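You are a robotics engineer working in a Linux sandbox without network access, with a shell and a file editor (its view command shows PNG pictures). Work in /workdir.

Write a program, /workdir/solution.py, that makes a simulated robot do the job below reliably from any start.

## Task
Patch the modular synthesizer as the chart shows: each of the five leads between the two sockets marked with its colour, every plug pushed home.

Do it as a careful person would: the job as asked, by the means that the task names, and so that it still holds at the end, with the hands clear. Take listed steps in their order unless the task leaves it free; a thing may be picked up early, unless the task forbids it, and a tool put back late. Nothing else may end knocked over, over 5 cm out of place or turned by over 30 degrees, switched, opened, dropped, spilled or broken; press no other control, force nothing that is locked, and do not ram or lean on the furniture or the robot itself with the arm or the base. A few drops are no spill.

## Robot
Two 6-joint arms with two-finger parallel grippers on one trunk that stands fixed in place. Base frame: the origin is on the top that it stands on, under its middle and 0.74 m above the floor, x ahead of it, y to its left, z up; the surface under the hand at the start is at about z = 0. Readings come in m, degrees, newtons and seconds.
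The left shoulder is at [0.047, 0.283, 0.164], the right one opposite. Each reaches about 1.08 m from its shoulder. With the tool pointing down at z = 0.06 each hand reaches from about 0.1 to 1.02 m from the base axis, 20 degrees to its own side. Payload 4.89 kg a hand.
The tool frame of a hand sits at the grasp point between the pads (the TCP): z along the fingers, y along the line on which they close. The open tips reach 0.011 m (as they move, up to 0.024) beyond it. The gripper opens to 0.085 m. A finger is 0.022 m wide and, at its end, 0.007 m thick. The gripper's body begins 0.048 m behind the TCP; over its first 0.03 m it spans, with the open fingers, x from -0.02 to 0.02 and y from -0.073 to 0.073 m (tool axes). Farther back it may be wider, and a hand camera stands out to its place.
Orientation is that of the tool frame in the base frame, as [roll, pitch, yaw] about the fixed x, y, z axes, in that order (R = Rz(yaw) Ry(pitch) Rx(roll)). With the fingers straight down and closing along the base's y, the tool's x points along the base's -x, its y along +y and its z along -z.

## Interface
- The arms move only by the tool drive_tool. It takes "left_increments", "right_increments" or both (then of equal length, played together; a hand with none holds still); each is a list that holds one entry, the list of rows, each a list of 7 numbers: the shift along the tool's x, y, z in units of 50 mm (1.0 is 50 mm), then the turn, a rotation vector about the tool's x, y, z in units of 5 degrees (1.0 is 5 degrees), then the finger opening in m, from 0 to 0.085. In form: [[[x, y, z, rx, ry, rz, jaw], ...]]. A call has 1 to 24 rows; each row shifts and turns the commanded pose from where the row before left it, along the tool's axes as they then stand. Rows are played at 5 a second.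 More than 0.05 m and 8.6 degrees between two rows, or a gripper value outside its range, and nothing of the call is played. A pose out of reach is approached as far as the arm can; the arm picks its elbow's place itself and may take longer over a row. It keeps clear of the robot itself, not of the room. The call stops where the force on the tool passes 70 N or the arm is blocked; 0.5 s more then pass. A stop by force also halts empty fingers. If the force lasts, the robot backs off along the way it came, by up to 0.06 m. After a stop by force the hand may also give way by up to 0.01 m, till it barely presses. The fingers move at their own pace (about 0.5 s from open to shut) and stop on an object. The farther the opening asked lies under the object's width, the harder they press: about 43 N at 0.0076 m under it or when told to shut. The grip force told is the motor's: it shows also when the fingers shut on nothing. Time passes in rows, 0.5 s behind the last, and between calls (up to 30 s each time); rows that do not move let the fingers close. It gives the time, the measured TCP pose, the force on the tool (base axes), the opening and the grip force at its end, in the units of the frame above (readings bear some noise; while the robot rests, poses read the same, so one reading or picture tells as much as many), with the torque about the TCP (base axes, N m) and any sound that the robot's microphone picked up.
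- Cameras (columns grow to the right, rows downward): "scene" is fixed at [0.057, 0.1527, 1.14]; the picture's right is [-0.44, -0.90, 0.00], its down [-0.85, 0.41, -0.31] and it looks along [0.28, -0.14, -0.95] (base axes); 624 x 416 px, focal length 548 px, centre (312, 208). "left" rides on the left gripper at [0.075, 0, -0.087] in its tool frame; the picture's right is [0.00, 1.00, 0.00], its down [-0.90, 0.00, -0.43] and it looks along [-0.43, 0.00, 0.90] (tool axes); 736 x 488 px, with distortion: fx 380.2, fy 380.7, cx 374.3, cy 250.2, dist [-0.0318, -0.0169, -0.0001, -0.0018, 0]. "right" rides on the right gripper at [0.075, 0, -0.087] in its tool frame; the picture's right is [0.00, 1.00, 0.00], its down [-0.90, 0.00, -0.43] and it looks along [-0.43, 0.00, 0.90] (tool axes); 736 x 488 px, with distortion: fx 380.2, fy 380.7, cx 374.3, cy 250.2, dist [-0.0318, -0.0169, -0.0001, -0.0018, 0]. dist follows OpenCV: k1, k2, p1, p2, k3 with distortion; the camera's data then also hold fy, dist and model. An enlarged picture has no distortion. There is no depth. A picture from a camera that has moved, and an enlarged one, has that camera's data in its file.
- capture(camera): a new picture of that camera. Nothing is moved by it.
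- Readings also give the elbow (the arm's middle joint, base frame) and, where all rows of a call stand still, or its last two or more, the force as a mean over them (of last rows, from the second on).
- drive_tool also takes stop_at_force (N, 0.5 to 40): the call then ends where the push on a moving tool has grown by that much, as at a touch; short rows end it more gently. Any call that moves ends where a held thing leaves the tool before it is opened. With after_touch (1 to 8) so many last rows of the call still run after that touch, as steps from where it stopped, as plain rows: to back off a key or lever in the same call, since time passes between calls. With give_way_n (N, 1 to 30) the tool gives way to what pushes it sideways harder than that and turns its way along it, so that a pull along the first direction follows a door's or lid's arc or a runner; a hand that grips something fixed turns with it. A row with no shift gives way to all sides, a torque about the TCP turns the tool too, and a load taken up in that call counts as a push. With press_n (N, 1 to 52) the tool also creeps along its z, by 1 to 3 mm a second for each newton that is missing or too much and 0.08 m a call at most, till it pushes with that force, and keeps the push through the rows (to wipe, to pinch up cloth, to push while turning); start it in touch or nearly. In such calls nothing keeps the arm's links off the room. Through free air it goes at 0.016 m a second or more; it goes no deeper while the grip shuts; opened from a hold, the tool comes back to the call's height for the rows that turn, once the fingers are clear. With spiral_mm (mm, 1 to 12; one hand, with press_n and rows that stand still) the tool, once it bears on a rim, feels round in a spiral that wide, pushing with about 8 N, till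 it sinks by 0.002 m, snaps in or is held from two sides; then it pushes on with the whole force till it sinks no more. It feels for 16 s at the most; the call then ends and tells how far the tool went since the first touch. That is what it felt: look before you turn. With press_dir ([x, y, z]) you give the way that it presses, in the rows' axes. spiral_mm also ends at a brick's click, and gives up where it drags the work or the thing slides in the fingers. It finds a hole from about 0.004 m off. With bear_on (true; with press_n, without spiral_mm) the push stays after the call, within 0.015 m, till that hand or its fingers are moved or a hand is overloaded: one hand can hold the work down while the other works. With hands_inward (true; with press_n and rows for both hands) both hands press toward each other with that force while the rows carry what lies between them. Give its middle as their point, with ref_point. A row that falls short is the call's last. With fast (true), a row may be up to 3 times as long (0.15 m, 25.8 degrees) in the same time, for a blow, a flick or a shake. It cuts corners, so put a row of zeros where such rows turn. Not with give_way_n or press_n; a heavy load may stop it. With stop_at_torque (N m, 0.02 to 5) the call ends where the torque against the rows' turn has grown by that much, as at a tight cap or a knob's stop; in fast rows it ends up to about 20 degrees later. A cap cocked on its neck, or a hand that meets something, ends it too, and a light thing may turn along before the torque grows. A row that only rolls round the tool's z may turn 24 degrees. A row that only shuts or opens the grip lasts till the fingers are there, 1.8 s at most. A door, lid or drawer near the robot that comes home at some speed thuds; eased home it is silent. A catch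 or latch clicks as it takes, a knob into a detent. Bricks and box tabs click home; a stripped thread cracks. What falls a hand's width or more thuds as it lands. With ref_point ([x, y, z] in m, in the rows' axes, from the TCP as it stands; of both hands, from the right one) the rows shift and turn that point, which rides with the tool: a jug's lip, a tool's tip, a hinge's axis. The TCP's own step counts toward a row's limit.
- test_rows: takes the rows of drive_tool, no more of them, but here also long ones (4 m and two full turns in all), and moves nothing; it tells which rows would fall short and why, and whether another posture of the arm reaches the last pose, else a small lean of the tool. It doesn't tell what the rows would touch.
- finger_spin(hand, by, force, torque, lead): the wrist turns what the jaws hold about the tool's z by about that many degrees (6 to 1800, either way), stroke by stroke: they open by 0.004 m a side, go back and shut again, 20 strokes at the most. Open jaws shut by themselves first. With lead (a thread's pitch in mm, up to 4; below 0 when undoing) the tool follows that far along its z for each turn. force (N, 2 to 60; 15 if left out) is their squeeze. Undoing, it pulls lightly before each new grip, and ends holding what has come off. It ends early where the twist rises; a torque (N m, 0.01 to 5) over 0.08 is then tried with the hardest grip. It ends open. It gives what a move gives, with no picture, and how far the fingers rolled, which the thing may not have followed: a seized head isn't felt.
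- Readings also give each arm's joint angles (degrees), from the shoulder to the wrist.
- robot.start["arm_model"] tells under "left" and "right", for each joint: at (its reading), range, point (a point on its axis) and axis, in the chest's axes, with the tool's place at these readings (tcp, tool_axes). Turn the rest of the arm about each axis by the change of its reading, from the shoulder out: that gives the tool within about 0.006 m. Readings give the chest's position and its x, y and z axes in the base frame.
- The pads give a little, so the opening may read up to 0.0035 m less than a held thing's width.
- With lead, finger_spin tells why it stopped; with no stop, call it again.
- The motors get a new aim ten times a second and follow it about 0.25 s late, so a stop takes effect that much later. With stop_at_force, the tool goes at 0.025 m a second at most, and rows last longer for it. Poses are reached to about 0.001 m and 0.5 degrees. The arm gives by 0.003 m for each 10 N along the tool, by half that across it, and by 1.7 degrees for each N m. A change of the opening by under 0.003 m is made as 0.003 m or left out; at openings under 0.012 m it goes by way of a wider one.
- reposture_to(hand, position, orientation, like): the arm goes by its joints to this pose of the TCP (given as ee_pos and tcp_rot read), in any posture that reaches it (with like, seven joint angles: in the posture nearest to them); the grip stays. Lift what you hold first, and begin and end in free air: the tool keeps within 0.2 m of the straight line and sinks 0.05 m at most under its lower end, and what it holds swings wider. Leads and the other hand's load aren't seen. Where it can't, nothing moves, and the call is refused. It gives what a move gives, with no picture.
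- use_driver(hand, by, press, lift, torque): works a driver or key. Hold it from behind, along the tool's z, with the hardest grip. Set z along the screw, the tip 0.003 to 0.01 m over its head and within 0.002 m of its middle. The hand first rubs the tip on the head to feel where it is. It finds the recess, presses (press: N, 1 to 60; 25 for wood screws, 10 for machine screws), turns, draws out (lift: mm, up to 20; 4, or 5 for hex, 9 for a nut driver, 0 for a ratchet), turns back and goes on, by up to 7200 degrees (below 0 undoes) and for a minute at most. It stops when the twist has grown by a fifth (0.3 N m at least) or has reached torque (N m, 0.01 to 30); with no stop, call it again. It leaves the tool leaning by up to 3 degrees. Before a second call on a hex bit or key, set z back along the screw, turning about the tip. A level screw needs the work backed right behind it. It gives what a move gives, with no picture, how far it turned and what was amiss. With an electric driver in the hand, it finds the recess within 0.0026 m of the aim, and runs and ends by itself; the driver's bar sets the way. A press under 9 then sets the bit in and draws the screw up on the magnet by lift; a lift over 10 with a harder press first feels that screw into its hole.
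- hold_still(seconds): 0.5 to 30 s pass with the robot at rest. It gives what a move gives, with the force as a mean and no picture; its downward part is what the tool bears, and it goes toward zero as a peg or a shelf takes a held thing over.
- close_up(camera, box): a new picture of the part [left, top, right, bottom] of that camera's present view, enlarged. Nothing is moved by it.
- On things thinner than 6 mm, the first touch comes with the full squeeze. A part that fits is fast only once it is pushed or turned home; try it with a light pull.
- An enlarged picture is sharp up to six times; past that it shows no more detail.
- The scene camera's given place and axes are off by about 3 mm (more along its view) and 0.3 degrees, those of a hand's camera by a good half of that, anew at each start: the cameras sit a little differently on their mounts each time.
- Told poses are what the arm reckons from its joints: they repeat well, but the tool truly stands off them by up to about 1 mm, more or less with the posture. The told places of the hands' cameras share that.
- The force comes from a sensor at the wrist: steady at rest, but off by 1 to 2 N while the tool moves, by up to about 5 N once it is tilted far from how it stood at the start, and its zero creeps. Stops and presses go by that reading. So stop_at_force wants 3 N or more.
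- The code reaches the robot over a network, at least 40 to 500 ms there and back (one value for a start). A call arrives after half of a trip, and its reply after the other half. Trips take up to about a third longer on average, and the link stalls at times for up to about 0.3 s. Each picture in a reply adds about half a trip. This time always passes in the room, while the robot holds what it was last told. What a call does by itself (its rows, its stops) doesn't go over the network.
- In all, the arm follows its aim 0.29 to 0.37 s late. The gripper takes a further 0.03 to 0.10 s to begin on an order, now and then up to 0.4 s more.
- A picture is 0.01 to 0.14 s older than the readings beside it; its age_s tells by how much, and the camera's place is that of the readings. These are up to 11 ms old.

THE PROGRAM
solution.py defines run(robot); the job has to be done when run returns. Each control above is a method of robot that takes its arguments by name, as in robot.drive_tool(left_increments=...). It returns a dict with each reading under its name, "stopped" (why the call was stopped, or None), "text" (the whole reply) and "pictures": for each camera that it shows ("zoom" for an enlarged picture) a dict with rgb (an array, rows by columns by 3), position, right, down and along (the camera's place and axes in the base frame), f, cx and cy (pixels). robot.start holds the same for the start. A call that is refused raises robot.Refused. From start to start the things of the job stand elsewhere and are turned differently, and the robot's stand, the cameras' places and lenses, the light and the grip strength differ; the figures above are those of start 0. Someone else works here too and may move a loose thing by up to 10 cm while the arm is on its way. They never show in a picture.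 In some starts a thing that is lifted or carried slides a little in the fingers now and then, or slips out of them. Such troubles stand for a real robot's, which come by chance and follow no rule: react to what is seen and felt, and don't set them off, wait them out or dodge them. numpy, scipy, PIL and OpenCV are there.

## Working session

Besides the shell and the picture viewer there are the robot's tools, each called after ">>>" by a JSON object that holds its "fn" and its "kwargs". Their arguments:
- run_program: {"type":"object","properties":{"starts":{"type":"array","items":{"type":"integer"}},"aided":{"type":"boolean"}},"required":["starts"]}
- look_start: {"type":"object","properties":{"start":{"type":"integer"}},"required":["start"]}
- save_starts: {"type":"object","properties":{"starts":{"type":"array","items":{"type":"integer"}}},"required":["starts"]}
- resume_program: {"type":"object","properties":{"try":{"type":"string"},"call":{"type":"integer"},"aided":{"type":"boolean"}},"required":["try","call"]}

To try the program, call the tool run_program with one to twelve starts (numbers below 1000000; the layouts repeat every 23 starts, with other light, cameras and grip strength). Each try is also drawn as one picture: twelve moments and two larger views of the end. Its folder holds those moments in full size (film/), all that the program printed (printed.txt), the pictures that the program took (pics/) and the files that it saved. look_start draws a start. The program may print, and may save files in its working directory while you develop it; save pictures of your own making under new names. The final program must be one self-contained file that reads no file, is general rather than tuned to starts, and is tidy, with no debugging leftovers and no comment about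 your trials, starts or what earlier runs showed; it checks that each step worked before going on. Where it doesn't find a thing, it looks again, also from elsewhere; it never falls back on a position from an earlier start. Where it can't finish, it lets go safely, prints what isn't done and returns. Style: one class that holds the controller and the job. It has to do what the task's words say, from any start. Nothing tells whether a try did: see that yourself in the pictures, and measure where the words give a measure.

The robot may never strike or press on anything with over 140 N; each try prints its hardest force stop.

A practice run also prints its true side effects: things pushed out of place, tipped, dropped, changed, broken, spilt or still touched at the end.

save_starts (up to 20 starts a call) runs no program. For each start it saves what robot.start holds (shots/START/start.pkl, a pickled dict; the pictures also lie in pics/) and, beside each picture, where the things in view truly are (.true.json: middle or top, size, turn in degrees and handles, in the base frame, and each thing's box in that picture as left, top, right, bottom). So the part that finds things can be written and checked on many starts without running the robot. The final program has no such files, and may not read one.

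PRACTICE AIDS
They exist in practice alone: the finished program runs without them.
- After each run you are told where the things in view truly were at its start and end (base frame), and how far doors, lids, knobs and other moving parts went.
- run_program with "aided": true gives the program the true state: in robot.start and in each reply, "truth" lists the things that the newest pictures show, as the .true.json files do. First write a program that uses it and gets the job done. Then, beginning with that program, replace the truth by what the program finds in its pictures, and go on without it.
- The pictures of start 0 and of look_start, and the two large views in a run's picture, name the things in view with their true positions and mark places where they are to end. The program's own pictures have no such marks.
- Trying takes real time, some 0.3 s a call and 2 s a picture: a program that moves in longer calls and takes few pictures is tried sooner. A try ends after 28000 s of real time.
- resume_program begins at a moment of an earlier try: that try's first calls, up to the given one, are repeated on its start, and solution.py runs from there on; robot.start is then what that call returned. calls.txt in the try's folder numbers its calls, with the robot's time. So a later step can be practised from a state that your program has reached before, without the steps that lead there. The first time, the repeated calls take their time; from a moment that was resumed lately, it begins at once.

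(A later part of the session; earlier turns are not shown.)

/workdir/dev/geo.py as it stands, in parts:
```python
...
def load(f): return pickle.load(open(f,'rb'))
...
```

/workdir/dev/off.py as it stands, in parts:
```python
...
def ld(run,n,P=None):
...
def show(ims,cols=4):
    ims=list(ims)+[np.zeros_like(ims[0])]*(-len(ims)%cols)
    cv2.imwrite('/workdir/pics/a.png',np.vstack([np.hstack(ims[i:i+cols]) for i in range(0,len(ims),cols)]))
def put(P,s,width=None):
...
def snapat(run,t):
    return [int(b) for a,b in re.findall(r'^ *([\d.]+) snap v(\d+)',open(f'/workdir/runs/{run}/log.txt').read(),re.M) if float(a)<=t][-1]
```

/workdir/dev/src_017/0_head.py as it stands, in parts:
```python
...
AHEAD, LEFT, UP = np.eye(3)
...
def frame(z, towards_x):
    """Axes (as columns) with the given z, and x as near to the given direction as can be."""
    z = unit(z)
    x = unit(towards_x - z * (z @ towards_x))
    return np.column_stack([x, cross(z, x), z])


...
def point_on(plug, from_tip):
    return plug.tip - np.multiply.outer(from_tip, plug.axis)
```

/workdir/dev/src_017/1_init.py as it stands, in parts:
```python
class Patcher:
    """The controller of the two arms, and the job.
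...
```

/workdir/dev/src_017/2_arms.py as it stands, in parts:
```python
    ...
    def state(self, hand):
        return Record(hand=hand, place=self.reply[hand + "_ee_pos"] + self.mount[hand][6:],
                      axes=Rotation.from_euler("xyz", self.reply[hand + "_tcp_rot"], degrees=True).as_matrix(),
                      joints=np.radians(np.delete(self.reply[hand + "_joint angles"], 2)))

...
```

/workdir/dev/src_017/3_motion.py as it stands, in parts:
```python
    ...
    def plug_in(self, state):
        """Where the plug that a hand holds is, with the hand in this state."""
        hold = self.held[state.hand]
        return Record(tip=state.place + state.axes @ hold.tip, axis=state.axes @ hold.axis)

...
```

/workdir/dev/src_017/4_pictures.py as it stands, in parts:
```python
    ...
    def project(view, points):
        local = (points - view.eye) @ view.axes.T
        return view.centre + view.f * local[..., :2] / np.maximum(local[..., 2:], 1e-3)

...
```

```bash
cd /workdir && cat > /tmp/t8.py <<'E'
from off import *
sol.Patcher.log=lambda *a:None
R_=pickle.load(open('/tmp/holds.pkl','rb'))
sel=[r for r in R_ if r['run']=='015_start0' and r['colour'] in('yellow','blue')]+[r for r in R_ if r['run']=='017_start8' and r['colour'] in('green',)]
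ims=[]
for r in sel[:7]:
    P,v=ld(r['run'],snapat(r['run'],r['t']+5.5)); st=P.state(v.hand); pl=P.plug_in(st)
    c=P.project(v,point_on(pl,.033)); z=3; o=np.round(c-[38,125])
    M=np.array([[z,0,-o[0]*z+(z-1)/2],[0,z,-o[1]*z+(z-1)/2]],float)
    im=cv2.warpAffine((255*(np.clip(v.rgb[...,::-1],0,255)/255)**.55).astype(np.uint8),M,(76*z,250*z),flags=cv2.INTER_CUBIC)
    ax=frame(pl.axis,AHEAD)
    for s,rad in ((0,.0032),(.028,.007),(.06,.007),(.072,.0033)):
        for a in np.arange(0,6.28,.35):
            p=M@[*P.project(v,point_on(pl,s)+rad*(np.cos(a)*ax[:,0]+np.sin(a)*ax[:,1])),1]; cv2.circle(im,tuple(int(round(x)) for x in p),1,(255,0,255),-1)
    p=M@[*P.project(v,P.sockets[r['idx']]),1]; cv2.drawMarker(im,tuple(int(round(x)) for x in p),(0,255,255),cv2.MARKER_CROSS,8)
    cv2.putText(im,('M' if len(r['pushes'])>1 else 'h')+(' %.1f'%r['after'][0] if r['after'] else ''),(2,14),0,.5,(255,0,255),1); ims.append(im)
cv2.imwrite('/workdir/pics/a.png',np.hstack(ims))
E
dev/py /tmp/t8.py
```

```text
(no output)
```

View /workdir/pics/a.png

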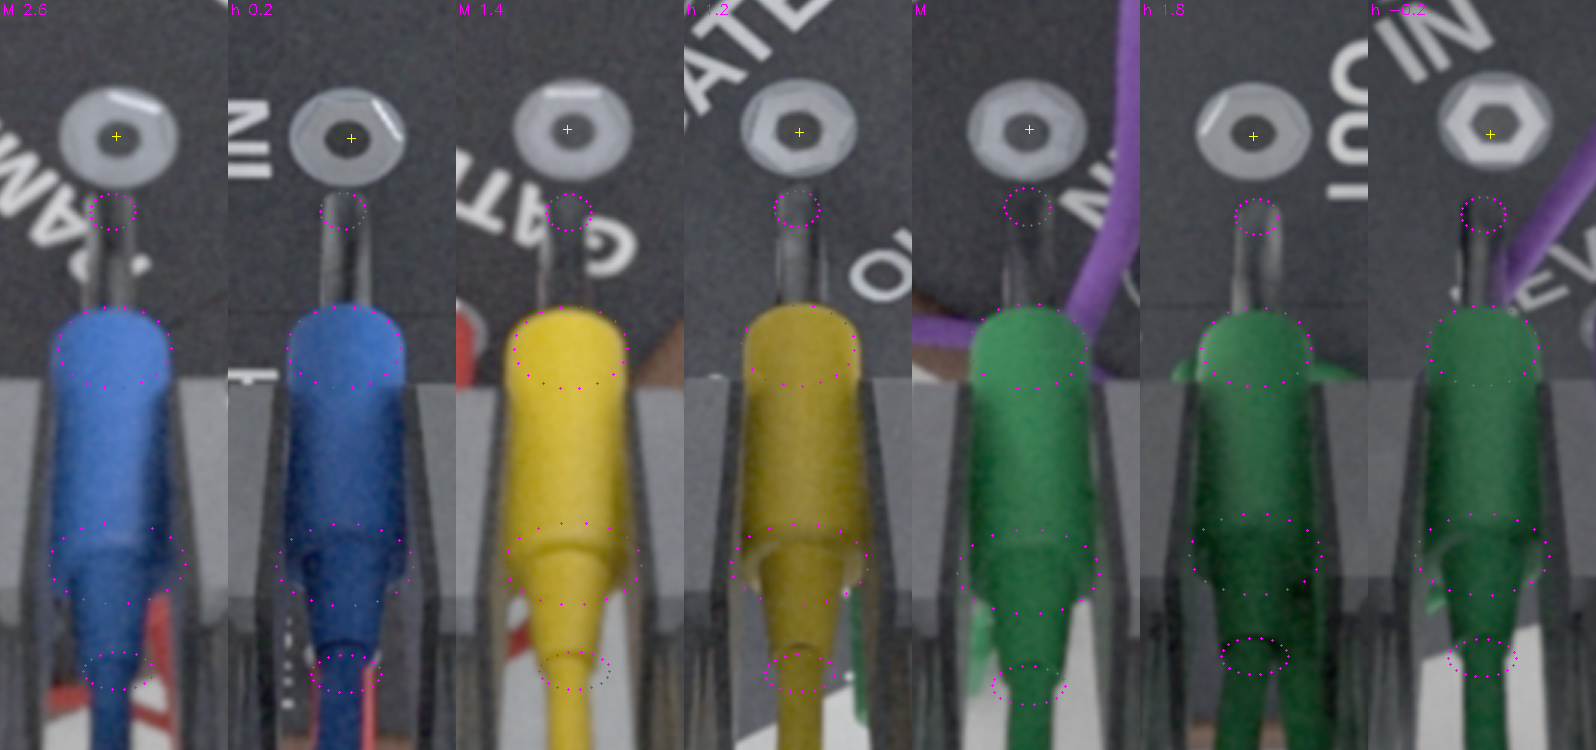

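```bash
cd /workdir; wc -l src/*; ls dev runs; cat src/0_head.py src/1_init.py src/2_arms.py
```

```text
  126 src/0_head.py
   26 src/1_init.py
  128 src/2_arms.py
  224 src/3_motion.py
  388 src/4_pictures.py
  100 src/5_looking.py
  411 src/6_hands.py
  154 src/7_job.py
    3 src/9_run.py
 1560 total
dev:
base.py
bench.py
build.py
cal1.pkl
cal11.pkl
cal3.pkl
cal5.pkl
cal8.pkl
cal9.pkl
col.py
e1.py
e2.py
e3.py
e4.py
e5.py
e6.py
ed.py
forces.py
geo.py
kin.py
lg.sh
lib.py
mont.py
off.py
py
resume.py
sb.sh
sol.py
sol_new.py
sol_old.py
solution_017.py
src_015
src_017
t1.py
t2.py
t3.py
trace.py
x2.py

runs:
002_start1
003_start0
004_start0
005_start0
006_start0
007_start1
007_start11
007_start3
007_start5
007_start8
007_start9
008_start1
008_start11
008_start5
009_start0
009_start11
010_start0
010_start11
010_start8
011_start0
011_start11
011_start8
012_start0
013_start0
013_start11
013_start8
014_start11
015_start0
015_start1
015_start11
015_start2
015_start3
015_start4
015_start5
015_start8
016_start4
017_start0
017_start1
017_start10
017_start11
017_start2
017_start3
017_start4
017_start5
017_start6
017_start7
017_start8
017_start9
"""Patch a modular synthesizer as its chart shows.

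One hand lifts a plug by its pin, the other takes it over by the barrel and pushes it into its socket.
Lengths are in metres, angles in radians and forces in newtons, in the robot's base frame.
"""
import itertools
from types import SimpleNamespace as Record

import cv2
import numpy as np
from scipy.ndimage import gaussian_filter1d, map_coordinates
from scipy.optimize import least_squares
from scipy.spatial.distance import cdist
from scipy.spatial.transform import Rotation

AHEAD, LEFT, UP = np.eye(3)
HANDS = ("left", "right")
OTHER = {"left": "right", "right": "left"}
SIDE = {"left": 1, "right": -1}
HUES = {"red": 0, "yellow": 45, "green": 135, "blue": 223, "purple": 267}

# A plug, measured back from the tip of its pin, and its cable.
PIN_END, BARREL_END, PLUG_END = 0.028, 0.060, 0.072
BARREL_MIDDLE = (PIN_END + BARREL_END) / 2
PIN_RADIUS, BARREL_RADIUS = 0.0032, 0.007
CABLE_LENGTH = 0.38
EDGE_INSET = 0.5  # pixels by which shading and rounded rims draw the coloured edge in

# The synthesizer's case around its sockets, and the chart's stand.
CASE_HEIGHT, KNOB_BEHIND = 0.058, 0.041
CASE_FRONT, CASE_BACK, CASE_SIDE = 0.026, 0.085, 0.051
CHART_WIDTH, CHART_HEIGHT = 0.42, 0.265

# The gripper, in its tool frame.
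JAW_OPEN, FINGERTIP = 0.085, 0.0238
CAMERA = np.array([0.075, 0.0, -0.087])

# How a plug is held for plugging in: by the barrel, leaning so that the cable passes the palm.
BARREL_HOLD = Record(by_pin=False, tip=np.array([0.0139, 0.0, 0.0641]), axis=np.array([np.sin(0.26), 0.0, np.cos(0.26)]))
HOVER = 0.10
PUSH, RIM_PUSH, SNAG = 36, 18, 7

# Where a lead that is laid out from a socket may have its free pin: straight on, and to the side that it curls to.
LANDINGS = np.array([[0.28, 0.0], [0.24, 0.055], [0.195, 0.11]])

# The robot's own post, the gap that moves keep, and how far apart a lead's ends may be drawn.
POLE = Record(middle=0.6 * UP, axes=np.eye(3), half=np.array([0.05, 0.05, 0.6]))
POLE_BEADS = np.array([[0, 0, z, 0.05] for z in np.arange(0, 1, 0.04)])
MARGIN = 0.012
SPAN = 0.78 * CABLE_LENGTH
LOOP_REACH = 0.9 * CABLE_LENGTH


def norm(vectors):
    return np.sqrt(np.sum(np.square(vectors), axis=-1))


def unit(vectors):
    return np.asarray(vectors, float) / np.maximum(norm(vectors), 1e-12)[..., None]


def cross(a, b):
    return np.array([a[1] * b[2] - a[2] * b[1], a[2] * b[0] - a[0] * b[2], a[0] * b[1] - a[1] * b[0]])


def level(vector):
    return np.asarray(vector) * [1, 1, 0]


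def heading(angle):
    return np.array([np.cos(angle), np.sin(angle), 0.0])


def spin(axis, angle):
    x, y, z = axis
    skew = np.array([[0, -z, y], [z, 0, -x], [-y, x, 0]])
    return np.eye(3) + np.sin(angle) * skew + (1 - np.cos(angle)) * (skew @ skew)


def turn_about(axis, a, b):
    """The angle about the axis that leads from direction a to direction b."""
    return np.arctan2(axis @ cross(a, b), a @ b - (a @ axis) * (b @ axis))


def angle_between(a, b):
    return np.arccos(np.clip(a @ b, -1, 1))


def turn_between(axes_a, axes_b):
    return np.arccos(np.clip((np.sum(axes_a * axes_b) - 1) / 2, -1, 1))


def frame(z, towards_x):
    """Axes (as columns) with the given z, and x as near to the given direction as can be."""
    z = unit(z)
    x = unit(towards_x - z * (z @ towards_x))
    return np.column_stack([x, cross(z, x), z])


def beads(a, b, radius, gap):
    """Spheres (x, y, z, radius) that fill a rod from a to b."""
    count = int(np.ceil(norm(np.subtract(b, a)) / gap)) + 1
    return np.column_stack([np.linspace(a, b, count), np.full(count, radius)])


def box_distance(box, points):
    excess = np.abs((points - box.middle) @ box.axes) - box.half
    return norm(np.maximum(excess, 0)) + np.minimum(excess.max(axis=-1), 0)


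def box_hides(box, eye, points):
    start, step = (eye - box.middle) @ box.axes, (points - eye) @ box.axes + 1e-12
    a, b = (-box.half - start) / step, (box.half - start) / step
    enter, leave = np.minimum(a, b).max(axis=-1), np.maximum(a, b).min(axis=-1)
    return (enter < leave) & (enter < 1) & (leave > 0)


def segment_distance(a, b, points):
    share = np.clip((points - a) @ (b - a) / max((b - a) @ (b - a), 1e-12), 0, 1)
    return norm(points - a - share[..., None] * (b - a))


def point_on(plug, from_tip):
    return plug.tip - np.multiply.outer(from_tip, plug.axis)


class Patcher:
    """The controller of the two arms, and the job.

    A step that doesn't work out raises RuntimeError; the job then takes stock and tries again.
    """

    def __init__(self, robot):
        self.robot, self.reply = robot, robot.start
        chest = np.array(robot.start["chest position"], float)
        self.arms = {hand: self.build_arm(robot.start["arm_model"][hand], chest) for hand in HANDS}
        self.jaw = {hand: JAW_OPEN for hand in HANDS}
        self.held = {hand: None for hand in HANDS}
        self.mount = {hand: np.zeros(9) for hand in HANDS}
        self.white, self.shapes = {}, {}
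        self.case = self.chart = self.sockets = self.patch = None
        self.wall = np.inf
        self.bumps = np.zeros((0, 4))
        self.filled, self.trails, self.proud = {}, {}, {}
        self.curls, self.failures = dict.fromkeys(HUES, 0), dict.fromkeys(HUES, 0)
        self.loose = {colour: [] for colour in HUES}
        self.random, self.setbacks = np.random.default_rng(0), 0

    def ranked(self, options):
        """Options (cost, ...) from the cheapest on; after setbacks chance has a say, so that a retry differs."""
        return sorted(options, key=lambda option: option[0] + 0.15 * min(self.setbacks, 5) * self.random.random())

    # ------------------------------------------------------------------ the arms' geometry

    @staticmethod
    def build_arm(model, chest):
        used = [0, 1, 3, 4, 5, 6]
        arm = Record(at=np.radians(model["at"])[used], limits=np.radians(model["range"])[used],
                     points=np.array(model["point"])[used] + chest, axes=unit(np.array(model["axis"])[used]),
                     tcp=np.array(model["tcp"]) + chest,
                     tool=Rotation.from_matrix(np.array(model["tool_axes"]).T).as_matrix())
        root, shoulder, elbow, forearm_end = arm.points[:4]
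        hinge = arm.axes[1]
        arm.hand_length = (arm.tcp - arm.points[4]) @ arm.tool[:, 2]
        wrist = arm.tcp - arm.hand_length * arm.tool[:, 2]
        arm.offset = (wrist - root) @ hinge
        arm.knuckle = (wrist - forearm_end) @ arm.axes[4]
        arm.upper, arm.fore = (link - hinge * (link @ hinge) for link in (elbow - shoulder, forearm_end - elbow))
        out, bend = hinge * np.sign(arm.offset), wrist - arm.knuckle * arm.axes[4]
        base = level(root) + shoulder[2] * UP
        arm.links = [beads(base - 0.13 * UP, base + 0.02 * UP, 0.078, 0.05),
                     np.vstack([beads(base + 0.05 * out, base + 0.158 * out, 0.066, 0.04),
                                beads(base + 0.138 * out, elbow + 0.131 * out, 0.06, 0.05)]),
                     np.vstack([beads(elbow + 0.02 * out, elbow + 0.14 * out, 0.064, 0.05),
                                beads(elbow, forearm_end, 0.05, 0.045)]),
                     beads(forearm_end - 0.02 * out, bend, 0.05, 0.04),
                     beads(bend - 0.015 * unit(wrist - bend), wrist, 0.05, 0.04)]
        return arm

    def chain(self, hand, joints):
        """How each link is turned and shifted from where the arm's model has it."""
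        arm = self.arms[hand]
        turn, shift, links = np.eye(3), np.zeros(3), []
        for axis, point, angle in zip(arm.axes, arm.points, joints - arm.at):
            step = spin(axis, angle)
            shift = shift + turn @ (point - step @ point)
            turn = turn @ step
            links.append((turn, shift))
        return links

    def posture(self, hand, place, axes):
        """The arm's state for a pose of the tool, with the elbow up as it starts; None if there is none."""
        arm = self.arms[hand]
        hinge = arm.axes[1]
        wrist = place - arm.hand_length * axes[:, 2] - arm.points[0]
        reach = wrist[0] ** 2 + wrist[1] ** 2 - arm.offset ** 2
        if reach < 0.06 ** 2:
            return None
        pan = turn_about(arm.axes[0], np.sqrt(reach) * cross(hinge, UP) + arm.offset * hinge, wrist)
        back = spin(arm.axes[0], -pan)
        tool = back @ axes
        if abs(hinge @ tool[:, 2]) > 0.93:
            return None
        knuckle = unit(cross(hinge, tool[:, 2])) * np.sign(cross(hinge, arm.tool[:, 2]) @ arm.axes[4])
        end = arm.points[0] + back @ wrist - knuckle * arm.knuckle - arm.points[1]
        end -= hinge * (end @ hinge)
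        upper, fore = norm(arm.upper), norm(arm.fore)
        cosine = (end @ end - upper ** 2 - fore ** 2) / (2 * upper * fore)
        if not -0.93 < cosine < 0.96:
            return None
        elbow = np.arccos(cosine) - turn_about(hinge, arm.upper, arm.fore)
        lift = turn_about(hinge, arm.upper + spin(hinge, elbow) @ arm.fore, end)
        pitch = turn_about(hinge, arm.axes[4], knuckle)
        tool = spin(hinge, -pitch) @ tool
        yaw = turn_about(arm.axes[4], arm.tool[:, 2], tool[:, 2])
        roll = turn_about(arm.axes[5], arm.tool[:, 0], spin(arm.axes[4], -yaw) @ tool[:, 0])
        joints = arm.at + [pan, lift, elbow, (pitch - lift - elbow) * np.sign(arm.axes[3] @ hinge), yaw, roll]
        middle = arm.limits.mean(axis=1)
        joints = (joints - middle + np.pi) % (2 * np.pi) - np.pi + middle
        if np.any(joints < arm.limits[:, 0] + 0.04) or np.any(joints > arm.limits[:, 1] - 0.04):
            return None
        return Record(hand=hand, place=np.asarray(place, float), axes=axes, joints=joints)

    def state(self, hand):
        return Record(hand=hand, place=self.reply[hand + "_ee_pos"] + self.mount[hand][6:],
                      axes=Rotation.from_euler("xyz", self.reply[hand + "_tcp_rot"], degrees=True).as_matrix(),
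                      joints=np.radians(np.delete(self.reply[hand + "_joint angles"], 2)))

    def width(self, hand):
        return self.reply[hand + "_width"]

    def force(self, hand):
        return np.array(self.reply[hand + "_ft_force"], float)

    @staticmethod
    def finger_root(width):
        """Where a finger is hinged to its linkage at an opening: y and z in the tool frame."""
        y = 0.0075 + width / 2
        return y, np.sqrt(0.0575 ** 2 - (y - 0.0132) ** 2) - 0.0776

    def finger_boxes(self, hand):
        state, width = self.state(hand), self.width(hand)
        y, z = self.finger_root(width)
        parts = [((0, sign * (width / 2 + 0.0045), z + 0.026), (0.011, 0.004, 0.019)) for sign in (1, -1)]
        parts += [((0, sign * (y + 0.008), z + 0.004), (0.014, 0.012, 0.016)) for sign in (1, -1)]
        parts += [((0, sign * (y / 2 + 0.036), z / 2 - 0.037), (0.016, 0.034 - y / 2, 0.03)) for sign in (1, -1)]
        parts += [((0, 0, -0.16), (0.036, 0.04, 0.09))]
        return [Record(middle=state.place + state.axes @ middle, axes=state.axes, half=np.array(half))
                for middle, half in parts]

    def hand_spheres(self, width):
        """Spheres that fill a hand with its camera, in the tool frame."""
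        width = round(width, 3)
        if width not in self.shapes:
            y, z = self.finger_root(width)
            crank = 0.8 * (1 - width / JAW_OPEN) - 0.13
            knuckle = np.array([0, 0.0306 + 0.0318 * np.cos(crank), 0.0318 * np.sin(crank) - 0.0836])
            parts = [beads((0, y + 0.013, z - 0.005), knuckle, 0.015, 0.018)]
            for x in (-1, 1):
                pad = (0.0065 * x, width / 2 + 0.004)
                parts += [beads((*pad, z + 0.040), (*pad, z + 0.010), 0.0045, 0.008),
                          beads((0.0105 * x, width / 2, z + 0.044), (0.0105 * x, width / 2 + 0.007, z + 0.044), 0, 1),
                          beads((0.004 * x, y + 0.002, z + 0.014), (0.004 * x, y + 0.006, z), 0.010, 0.02),
                          beads((0.011 * x, y, z - 0.002), (0.011 * x, 0.013, -0.07), 0.009, 0.02)]
            finger = np.vstack(parts)
            self.shapes[width] = np.vstack([finger, finger * [1, -1, 1, 1],
                                            beads((0, 0, -0.098), (0, 0, -0.262), 0.046, 0.033),
                                            beads(CAMERA + [0.003, 0, -0.008], (0.05, 0, -0.125), 0.024, 0.025),
                                            beads((-0.042, 0, -0.09), (-0.042, 0, -0.115), 0.024, 0.025)])
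        return self.shapes[width]

    def spheres(self, state, width=None):
        """An arm as spheres in the room: those of its links, and those of its hand."""
        if not hasattr(state, "links"):
            state.links = [np.column_stack([link[:, :3] @ turn.T + shift, link[:, 3]])
                           for link, (turn, shift) in zip(self.arms[state.hand].links,
                                                          self.chain(state.hand, state.joints))]
        shape = self.hand_spheres(self.width(state.hand) if width is None else width)
        return state.links, np.column_stack([shape[:, :3] @ state.axes.T + state.place, shape[:, 3]])
```

```bash
cd /workdir; cat src/3_motion.py
```

```text
    # ------------------------------------------------------------------ clearance

    def room_gap(self, spheres, roomy=False, skip=None):
        """The least gap between spheres and the room; if roomy, the space of the cables over the panel counts too."""
        points = spheres[:, :3]
        boxes = [box for box in (POLE, self.case, self.chart) if box]
        if roomy and self.filled:
            boxes.append(Record(middle=self.case.middle, axes=self.case.axes, half=self.case.half + [0, 0, 0.075]))
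        gaps = [points[:, 2], self.wall - points[:, 0]] + [box_distance(box, points) for box in boxes]
        standing = [beads(self.sockets[index], self.sockets[index] + 0.045 * UP, 0.009, 0.009)
                    for index in self.filled if index != skip]
        return min((np.min(gaps, axis=0) - spheres[:, 3]).min(), self.gap(spheres, np.vstack([self.bumps] + standing)))

    @staticmethod
    def gap(a, b):
        return (cdist(a[:, :3], b[:, :3]) - a[:, 3:] - b[:, 3]).min() if len(a) and len(b) else np.inf

    def clearance(self, states, others=None, widths=None, roomy=False, skip=None):
        """The least gap of the arms in these states to the room, to themselves and to the other arm."""
        everyone = {hand: self.state(hand) for hand in HANDS if hand not in states} | (others or {}) | states
        bodies = {hand: self.spheres(state, (widths or {}).get(hand)) for hand, state in everyone.items()}
        (links_a, palm_a), (links_b, palm_b) = bodies.values()
        least = min(self.gap(palm_a, palm_b), self.gap(np.vstack([*links_a, palm_a]), np.vstack(links_b)) - 0.02,
                    self.gap(np.vstack(links_a), palm_b) - 0.02)
        for hand, state in states.items():
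            links, palm = bodies[hand]
            if roomy and self.held[hand]:
                plug = self.plug_in(state)
                palm = np.vstack([palm, beads(plug.tip, point_on(plug, PLUG_END), BARREL_RADIUS, 0.02)])
            least = min(least, self.room_gap(np.vstack([*links[2:], palm]), roomy, skip),
                        self.gap(palm, np.vstack(links[:2])), self.gap(palm[palm[:, 3] < 0.04], links[2]),
                        self.gap(np.vstack(links[3:]), np.vstack(links[:2])), self.gap(links[1], POLE_BEADS))
        return least

    def plug_in(self, state):
        """Where the plug that a hand holds is, with the hand in this state."""
        hold = self.held[state.hand]
        return Record(tip=state.place + state.axes @ hold.tip, axis=state.axes @ hold.axis)

    def span(self, states):
        """How far apart the ends of the lead in hand are, where both are fast."""
        holders = [hand for hand in HANDS if self.held[hand]]
        ends = [point_on(self.plug_in(states.get(hand) or self.state(hand)), PLUG_END) for hand in holders]
        ends += [self.sockets[index] + (PLUG_END - PIN_END) * UP for index, colour in self.filled.items()
                 if holders and colour == self.held[holders[0]].colour]
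        return norm(ends[0] - ends[1]) if len(ends) == 2 else 0.0

    def loop_depth(self, spheres):
        """How deep spheres are within the reach of the finished leads' loops."""
        loops = [self.sockets[self.patch[colour]] + (PLUG_END - PIN_END) * UP
                 for colour in set(self.filled.values()) if not self.missing(colour)]
        return np.max([(LOOP_REACH - cdist(spheres[:, :3], ends).sum(axis=1)) / 2 + spheres[:, 3] for ends in loops],
                      initial=0)

    def may_catch(self, states):
        return any((self.held[hand] and self.filled) or self.loop_depth(self.spheres(state)[1]) > 0
                   for hand, state in states.items())

    def exposure(self, way):
        """How much a way sweeps the hands sideways through the loops."""
        return sum(self.loop_depth(self.spheres(b[hand])[1])
                   * (norm(level(b[hand].place - a[hand].place)) + 0.08 * turn_between(a[hand].axes, b[hand].axes))
                   for a, b in zip(way, way[1:]) for hand in a)

    # ------------------------------------------------------------------ motion

    def turning(self, start, goal):
        """The tool's axes on the way between two states, by the share of the way; big turns follow the joints."""
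        if np.abs(goal.joints - start.joints).max() < 1.0:
            vector = Rotation.from_matrix(start.axes.T @ goal.axes).as_rotvec()
            return lambda share: start.axes @ spin(unit(vector), share * norm(vector))
        tool = self.arms[start.hand].tool
        return lambda share: self.chain(start.hand, start.joints + share * (goal.joints - start.joints))[-1][0] @ tool

    def leg(self, starts, goals, step=0.04):
        """The states, row by row, of a straight move that eases in and out; None if an arm can't follow it."""
        turnings = {hand: self.turning(starts[hand], goal) for hand, goal in goals.items()}
        rows = 0.0
        for hand, goal in goals.items():
            samples = [turnings[hand](share) for share in np.linspace(0, 1, 7)]
            turn = 6 * max(turn_between(a, b) for a, b in zip(samples, samples[1:]))
            rows = max(rows, norm(goal.place - starts[hand].place) / step, turn / np.radians(7.5))
        count = int(np.ceil(rows)) + 2
        speeds = np.minimum(1, np.minimum(np.arange(count) + 0.5, count - np.arange(count) - 0.5) / 2)
        way, last = [], starts
        for share in np.cumsum(speeds)[:-1] / speeds.sum():
            way.append({hand: self.posture(hand, starts[hand].place + share * (goal.place - starts[hand].place),
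                                           turnings[hand](share)) for hand, goal in goals.items()})
            if not all(way[-1].values()):
                return None
        for states in way + [goals]:
            if any(np.abs(states[hand].joints - last[hand].joints).max() > 0.6 for hand in goals):
                return None
            last = states
        return way + [goals]

    def route(self, goals, widths=None, detours=25):
        """Legs that lead to the goals clear of everything and without straining the lead; None if none is found."""
        starts = {hand: self.state(hand) for hand in goals}
        others = {hand: self.state(hand) for hand in HANDS if hand not in goals}
        widths = {hand: max(self.width(hand), (widths or {}).get(hand, 0)) for hand in goals}
        margin = min(MARGIN, *(self.clearance(ends, others, widths, roomy=True) - 0.002 for ends in (starts, goals)))
        slack = max(SPAN, self.span(starts), self.span(goals)) + 0.005

        def raised(states, by):
            return [{hand: self.shifted(state, by * UP) for hand, state in states.items()}] if by else []

        def aside(scatter):
            share = self.random.uniform(0.2, 0.8)
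            return {hand: self.posture(hand, starts[hand].place + share * (goal.place - starts[hand].place)
                                       + self.random.normal(0, scatter, 3) + scatter * UP,
                                       self.turning(starts[hand], goal)(self.random.uniform()))
                    for hand, goal in goals.items()}

        def laid(stops):
            if all(all(stop.values()) for stop in stops):
                legs = [self.leg(a, b) for a, b in zip([starts] + stops, stops + [goals])]
                if all(legs) and all(self.span(states) <= slack for way in legs for states in way):
                    return legs
            return None

        rises = (0, 0.04, 0.09, 0.15) if self.filled else (0, 0.09)
        plans = [(up + down, laid(raised(starts, up) + raised(goals, down))) for up in rises for down in rises]
        plans = self.ranked([(rise + 300 * self.exposure(sum(legs, [starts])), legs) for rise, legs in plans if legs])
        for legs in itertools.chain((legs for _, legs in plans),
                                    (laid([aside(0.05 + 0.1 * i / detours)]) for i in range(detours))):
            if legs and all(self.clearance(states, others, widths, True) >= margin for way in legs for states in way):
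                return legs
        return None

    def drive(self, rows, **options):
        """Play rows for one hand or both; tells why the call stopped, if it did."""
        self.reply = self.robot.drive_tool(**{hand + "_increments": [[[float(value) for value in row] for row in part]]
                                              for hand, part in rows.items()}, **options)
        self.log("STOP", self.reply["stopped"]) if self.reply["stopped"] else None  #D
        return self.reply["stopped"]

    def play(self, way, **options):
        rows = {}
        for hand in way[0]:
            states = [self.state(hand)] + [states[hand] for states in way]
            rows[hand] = [[*a.axes.T @ (b.place - a.place) / 0.05,
                           *Rotation.from_matrix(a.axes.T @ b.axes).as_rotvec(degrees=True) / 5, self.jaw[hand]]
                          for a, b in zip(states, states[1:])]
        return self.drive(rows, **options)

    def off_by(self, goals):
        return max(norm(self.state(hand).place - goal.place) + 0.1 * turn_between(self.state(hand).axes, goal.axes)
                   for hand, goal in goals.items())

    def follow(self, way):
        """Go along a way; where a cable may catch, go slowly, and go back at the first pull."""
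        gone = [{hand: self.state(hand) for hand in way[0]}]
        for wary, part in itertools.groupby(way, self.may_catch):
            part = list(part)
            for rows in (part[first:first + 24] for first in range(0, len(part), 24)):
                stopped = self.play(rows, **({"stop_at_force": SNAG} if wary else {}))
                gone += rows
                if stopped:
                    self.log("SNAG", [(h, self.force(h), self.state(h).place * 1000) for h in way[0]])  #D
                    self.scene()  #D
                    here = int(np.argmin([self.off_by(states) for states in gone]))
                    self.play(gone[max(here - 2, 0):here + 1][::-1], stop_at_force=3 * SNAG)
                    raise RuntimeError("a move met with resistance")
                if 0.004 < self.off_by(rows[-1]) < 0.015:
                    self.play(rows[-1:], stop_at_force=SNAG)
                if self.off_by(rows[-1]) > 0.008:
                    raise RuntimeError("an arm fell short of its aim")
        for hand, goal in way[-1].items():  #D
            self.log("  at", hand, self.state(hand).place * 1000, "err", (self.state(hand).place - goal.place) * 1000, np.degrees(turn_between(self.state(hand).axes, goal.axes)), "F", self.force(hand), "w", self.width(hand), "j", np.degrees(self.state(hand).joints).round(), "D %.0f" % (1000 * self.loop_depth(self.spheres(goal)[1])))  #D

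    def travel(self, options, widths=None):
        """Go to the first option that has a route; each has its goals for one hand or both. Gives that option."""
        for option in itertools.islice(options, 12):
            legs = self.route(option.goals, widths)
            if legs:
                self.jaw.update(widths or {})
                for way in legs:
                    self.follow(way)
                return option
        raise RuntimeError("no free way was found")

    def glide(self, goal, step=0.025):
        """A short straight move whose way has been checked before."""
        way = goal and self.leg({goal.hand: self.state(goal.hand)}, {goal.hand: goal}, step)
        if not way:
            raise RuntimeError("a straight move is out of reach")
        self.follow(way)

    def shifted(self, state, shift):
        return self.posture(state.hand, state.place + shift, state.axes)

    def nudge(self, hand, shift, step=0.004, **options):
        """Shift the commanded pose, whatever the arm has given way by; tells whether the call stopped."""
        count = int(np.clip(np.ceil(norm(shift) / step), 1, 24))
        return self.drive({hand: [[*self.state(hand).axes.T @ shift / 0.05 / count, 0, 0, 0, self.jaw[hand]]] * count},
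                          **options)

    def set_jaw(self, hand, width):
        self.jaw[hand] = width
        self.nudge(hand, np.zeros(3))
        self.log("  jaw", hand, width, self.width(hand), self.reply[hand + "_finger_force"], self.force(hand))  #D

    def reachable(self, hand, poses, width=None, margin=MARGIN):
        """Options for travel out of (cost, place, axes): those that are free, the cheapest and nearest first."""
        now = self.state(hand)
        states = [(cost, self.posture(hand, place, axes)) for cost, place, axes in poses]
        states = [(cost + 0.15 * np.abs(state.joints - now.joints).max()
                   + 15 * self.loop_depth(self.spheres(state, width)[1]), state) for cost, state in states if state]
        for _, state in self.ranked(states):
            if self.span({hand: state}) <= SPAN and self.clearance({hand: state}, None, {hand: width}, True) >= margin:
                yield Record(goals={hand: state})

    def parked(self, hand):
        side = SIDE[hand] * LEFT
        return self.posture(hand, 0.36 * AHEAD + 0.54 * side + 0.36 * UP, frame(-UP, -side))

    def park(self, hand):
        side, spot = SIDE[hand] * LEFT, self.parked(hand).place
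        if norm(self.state(hand).place - spot) > 0.02:
            poses = [(norm(shift) * 5 + 0.2 * abs(yaw), spot + shift, frame(-UP, spin(UP, yaw) @ -side))
                     for shift in (0 * UP, 0.1 * UP, -0.1 * side) for yaw in np.radians([0, -45, 45, -90, 90])]
            self.travel(self.reachable(hand, poses, JAW_OPEN), {hand: JAW_OPEN})
```

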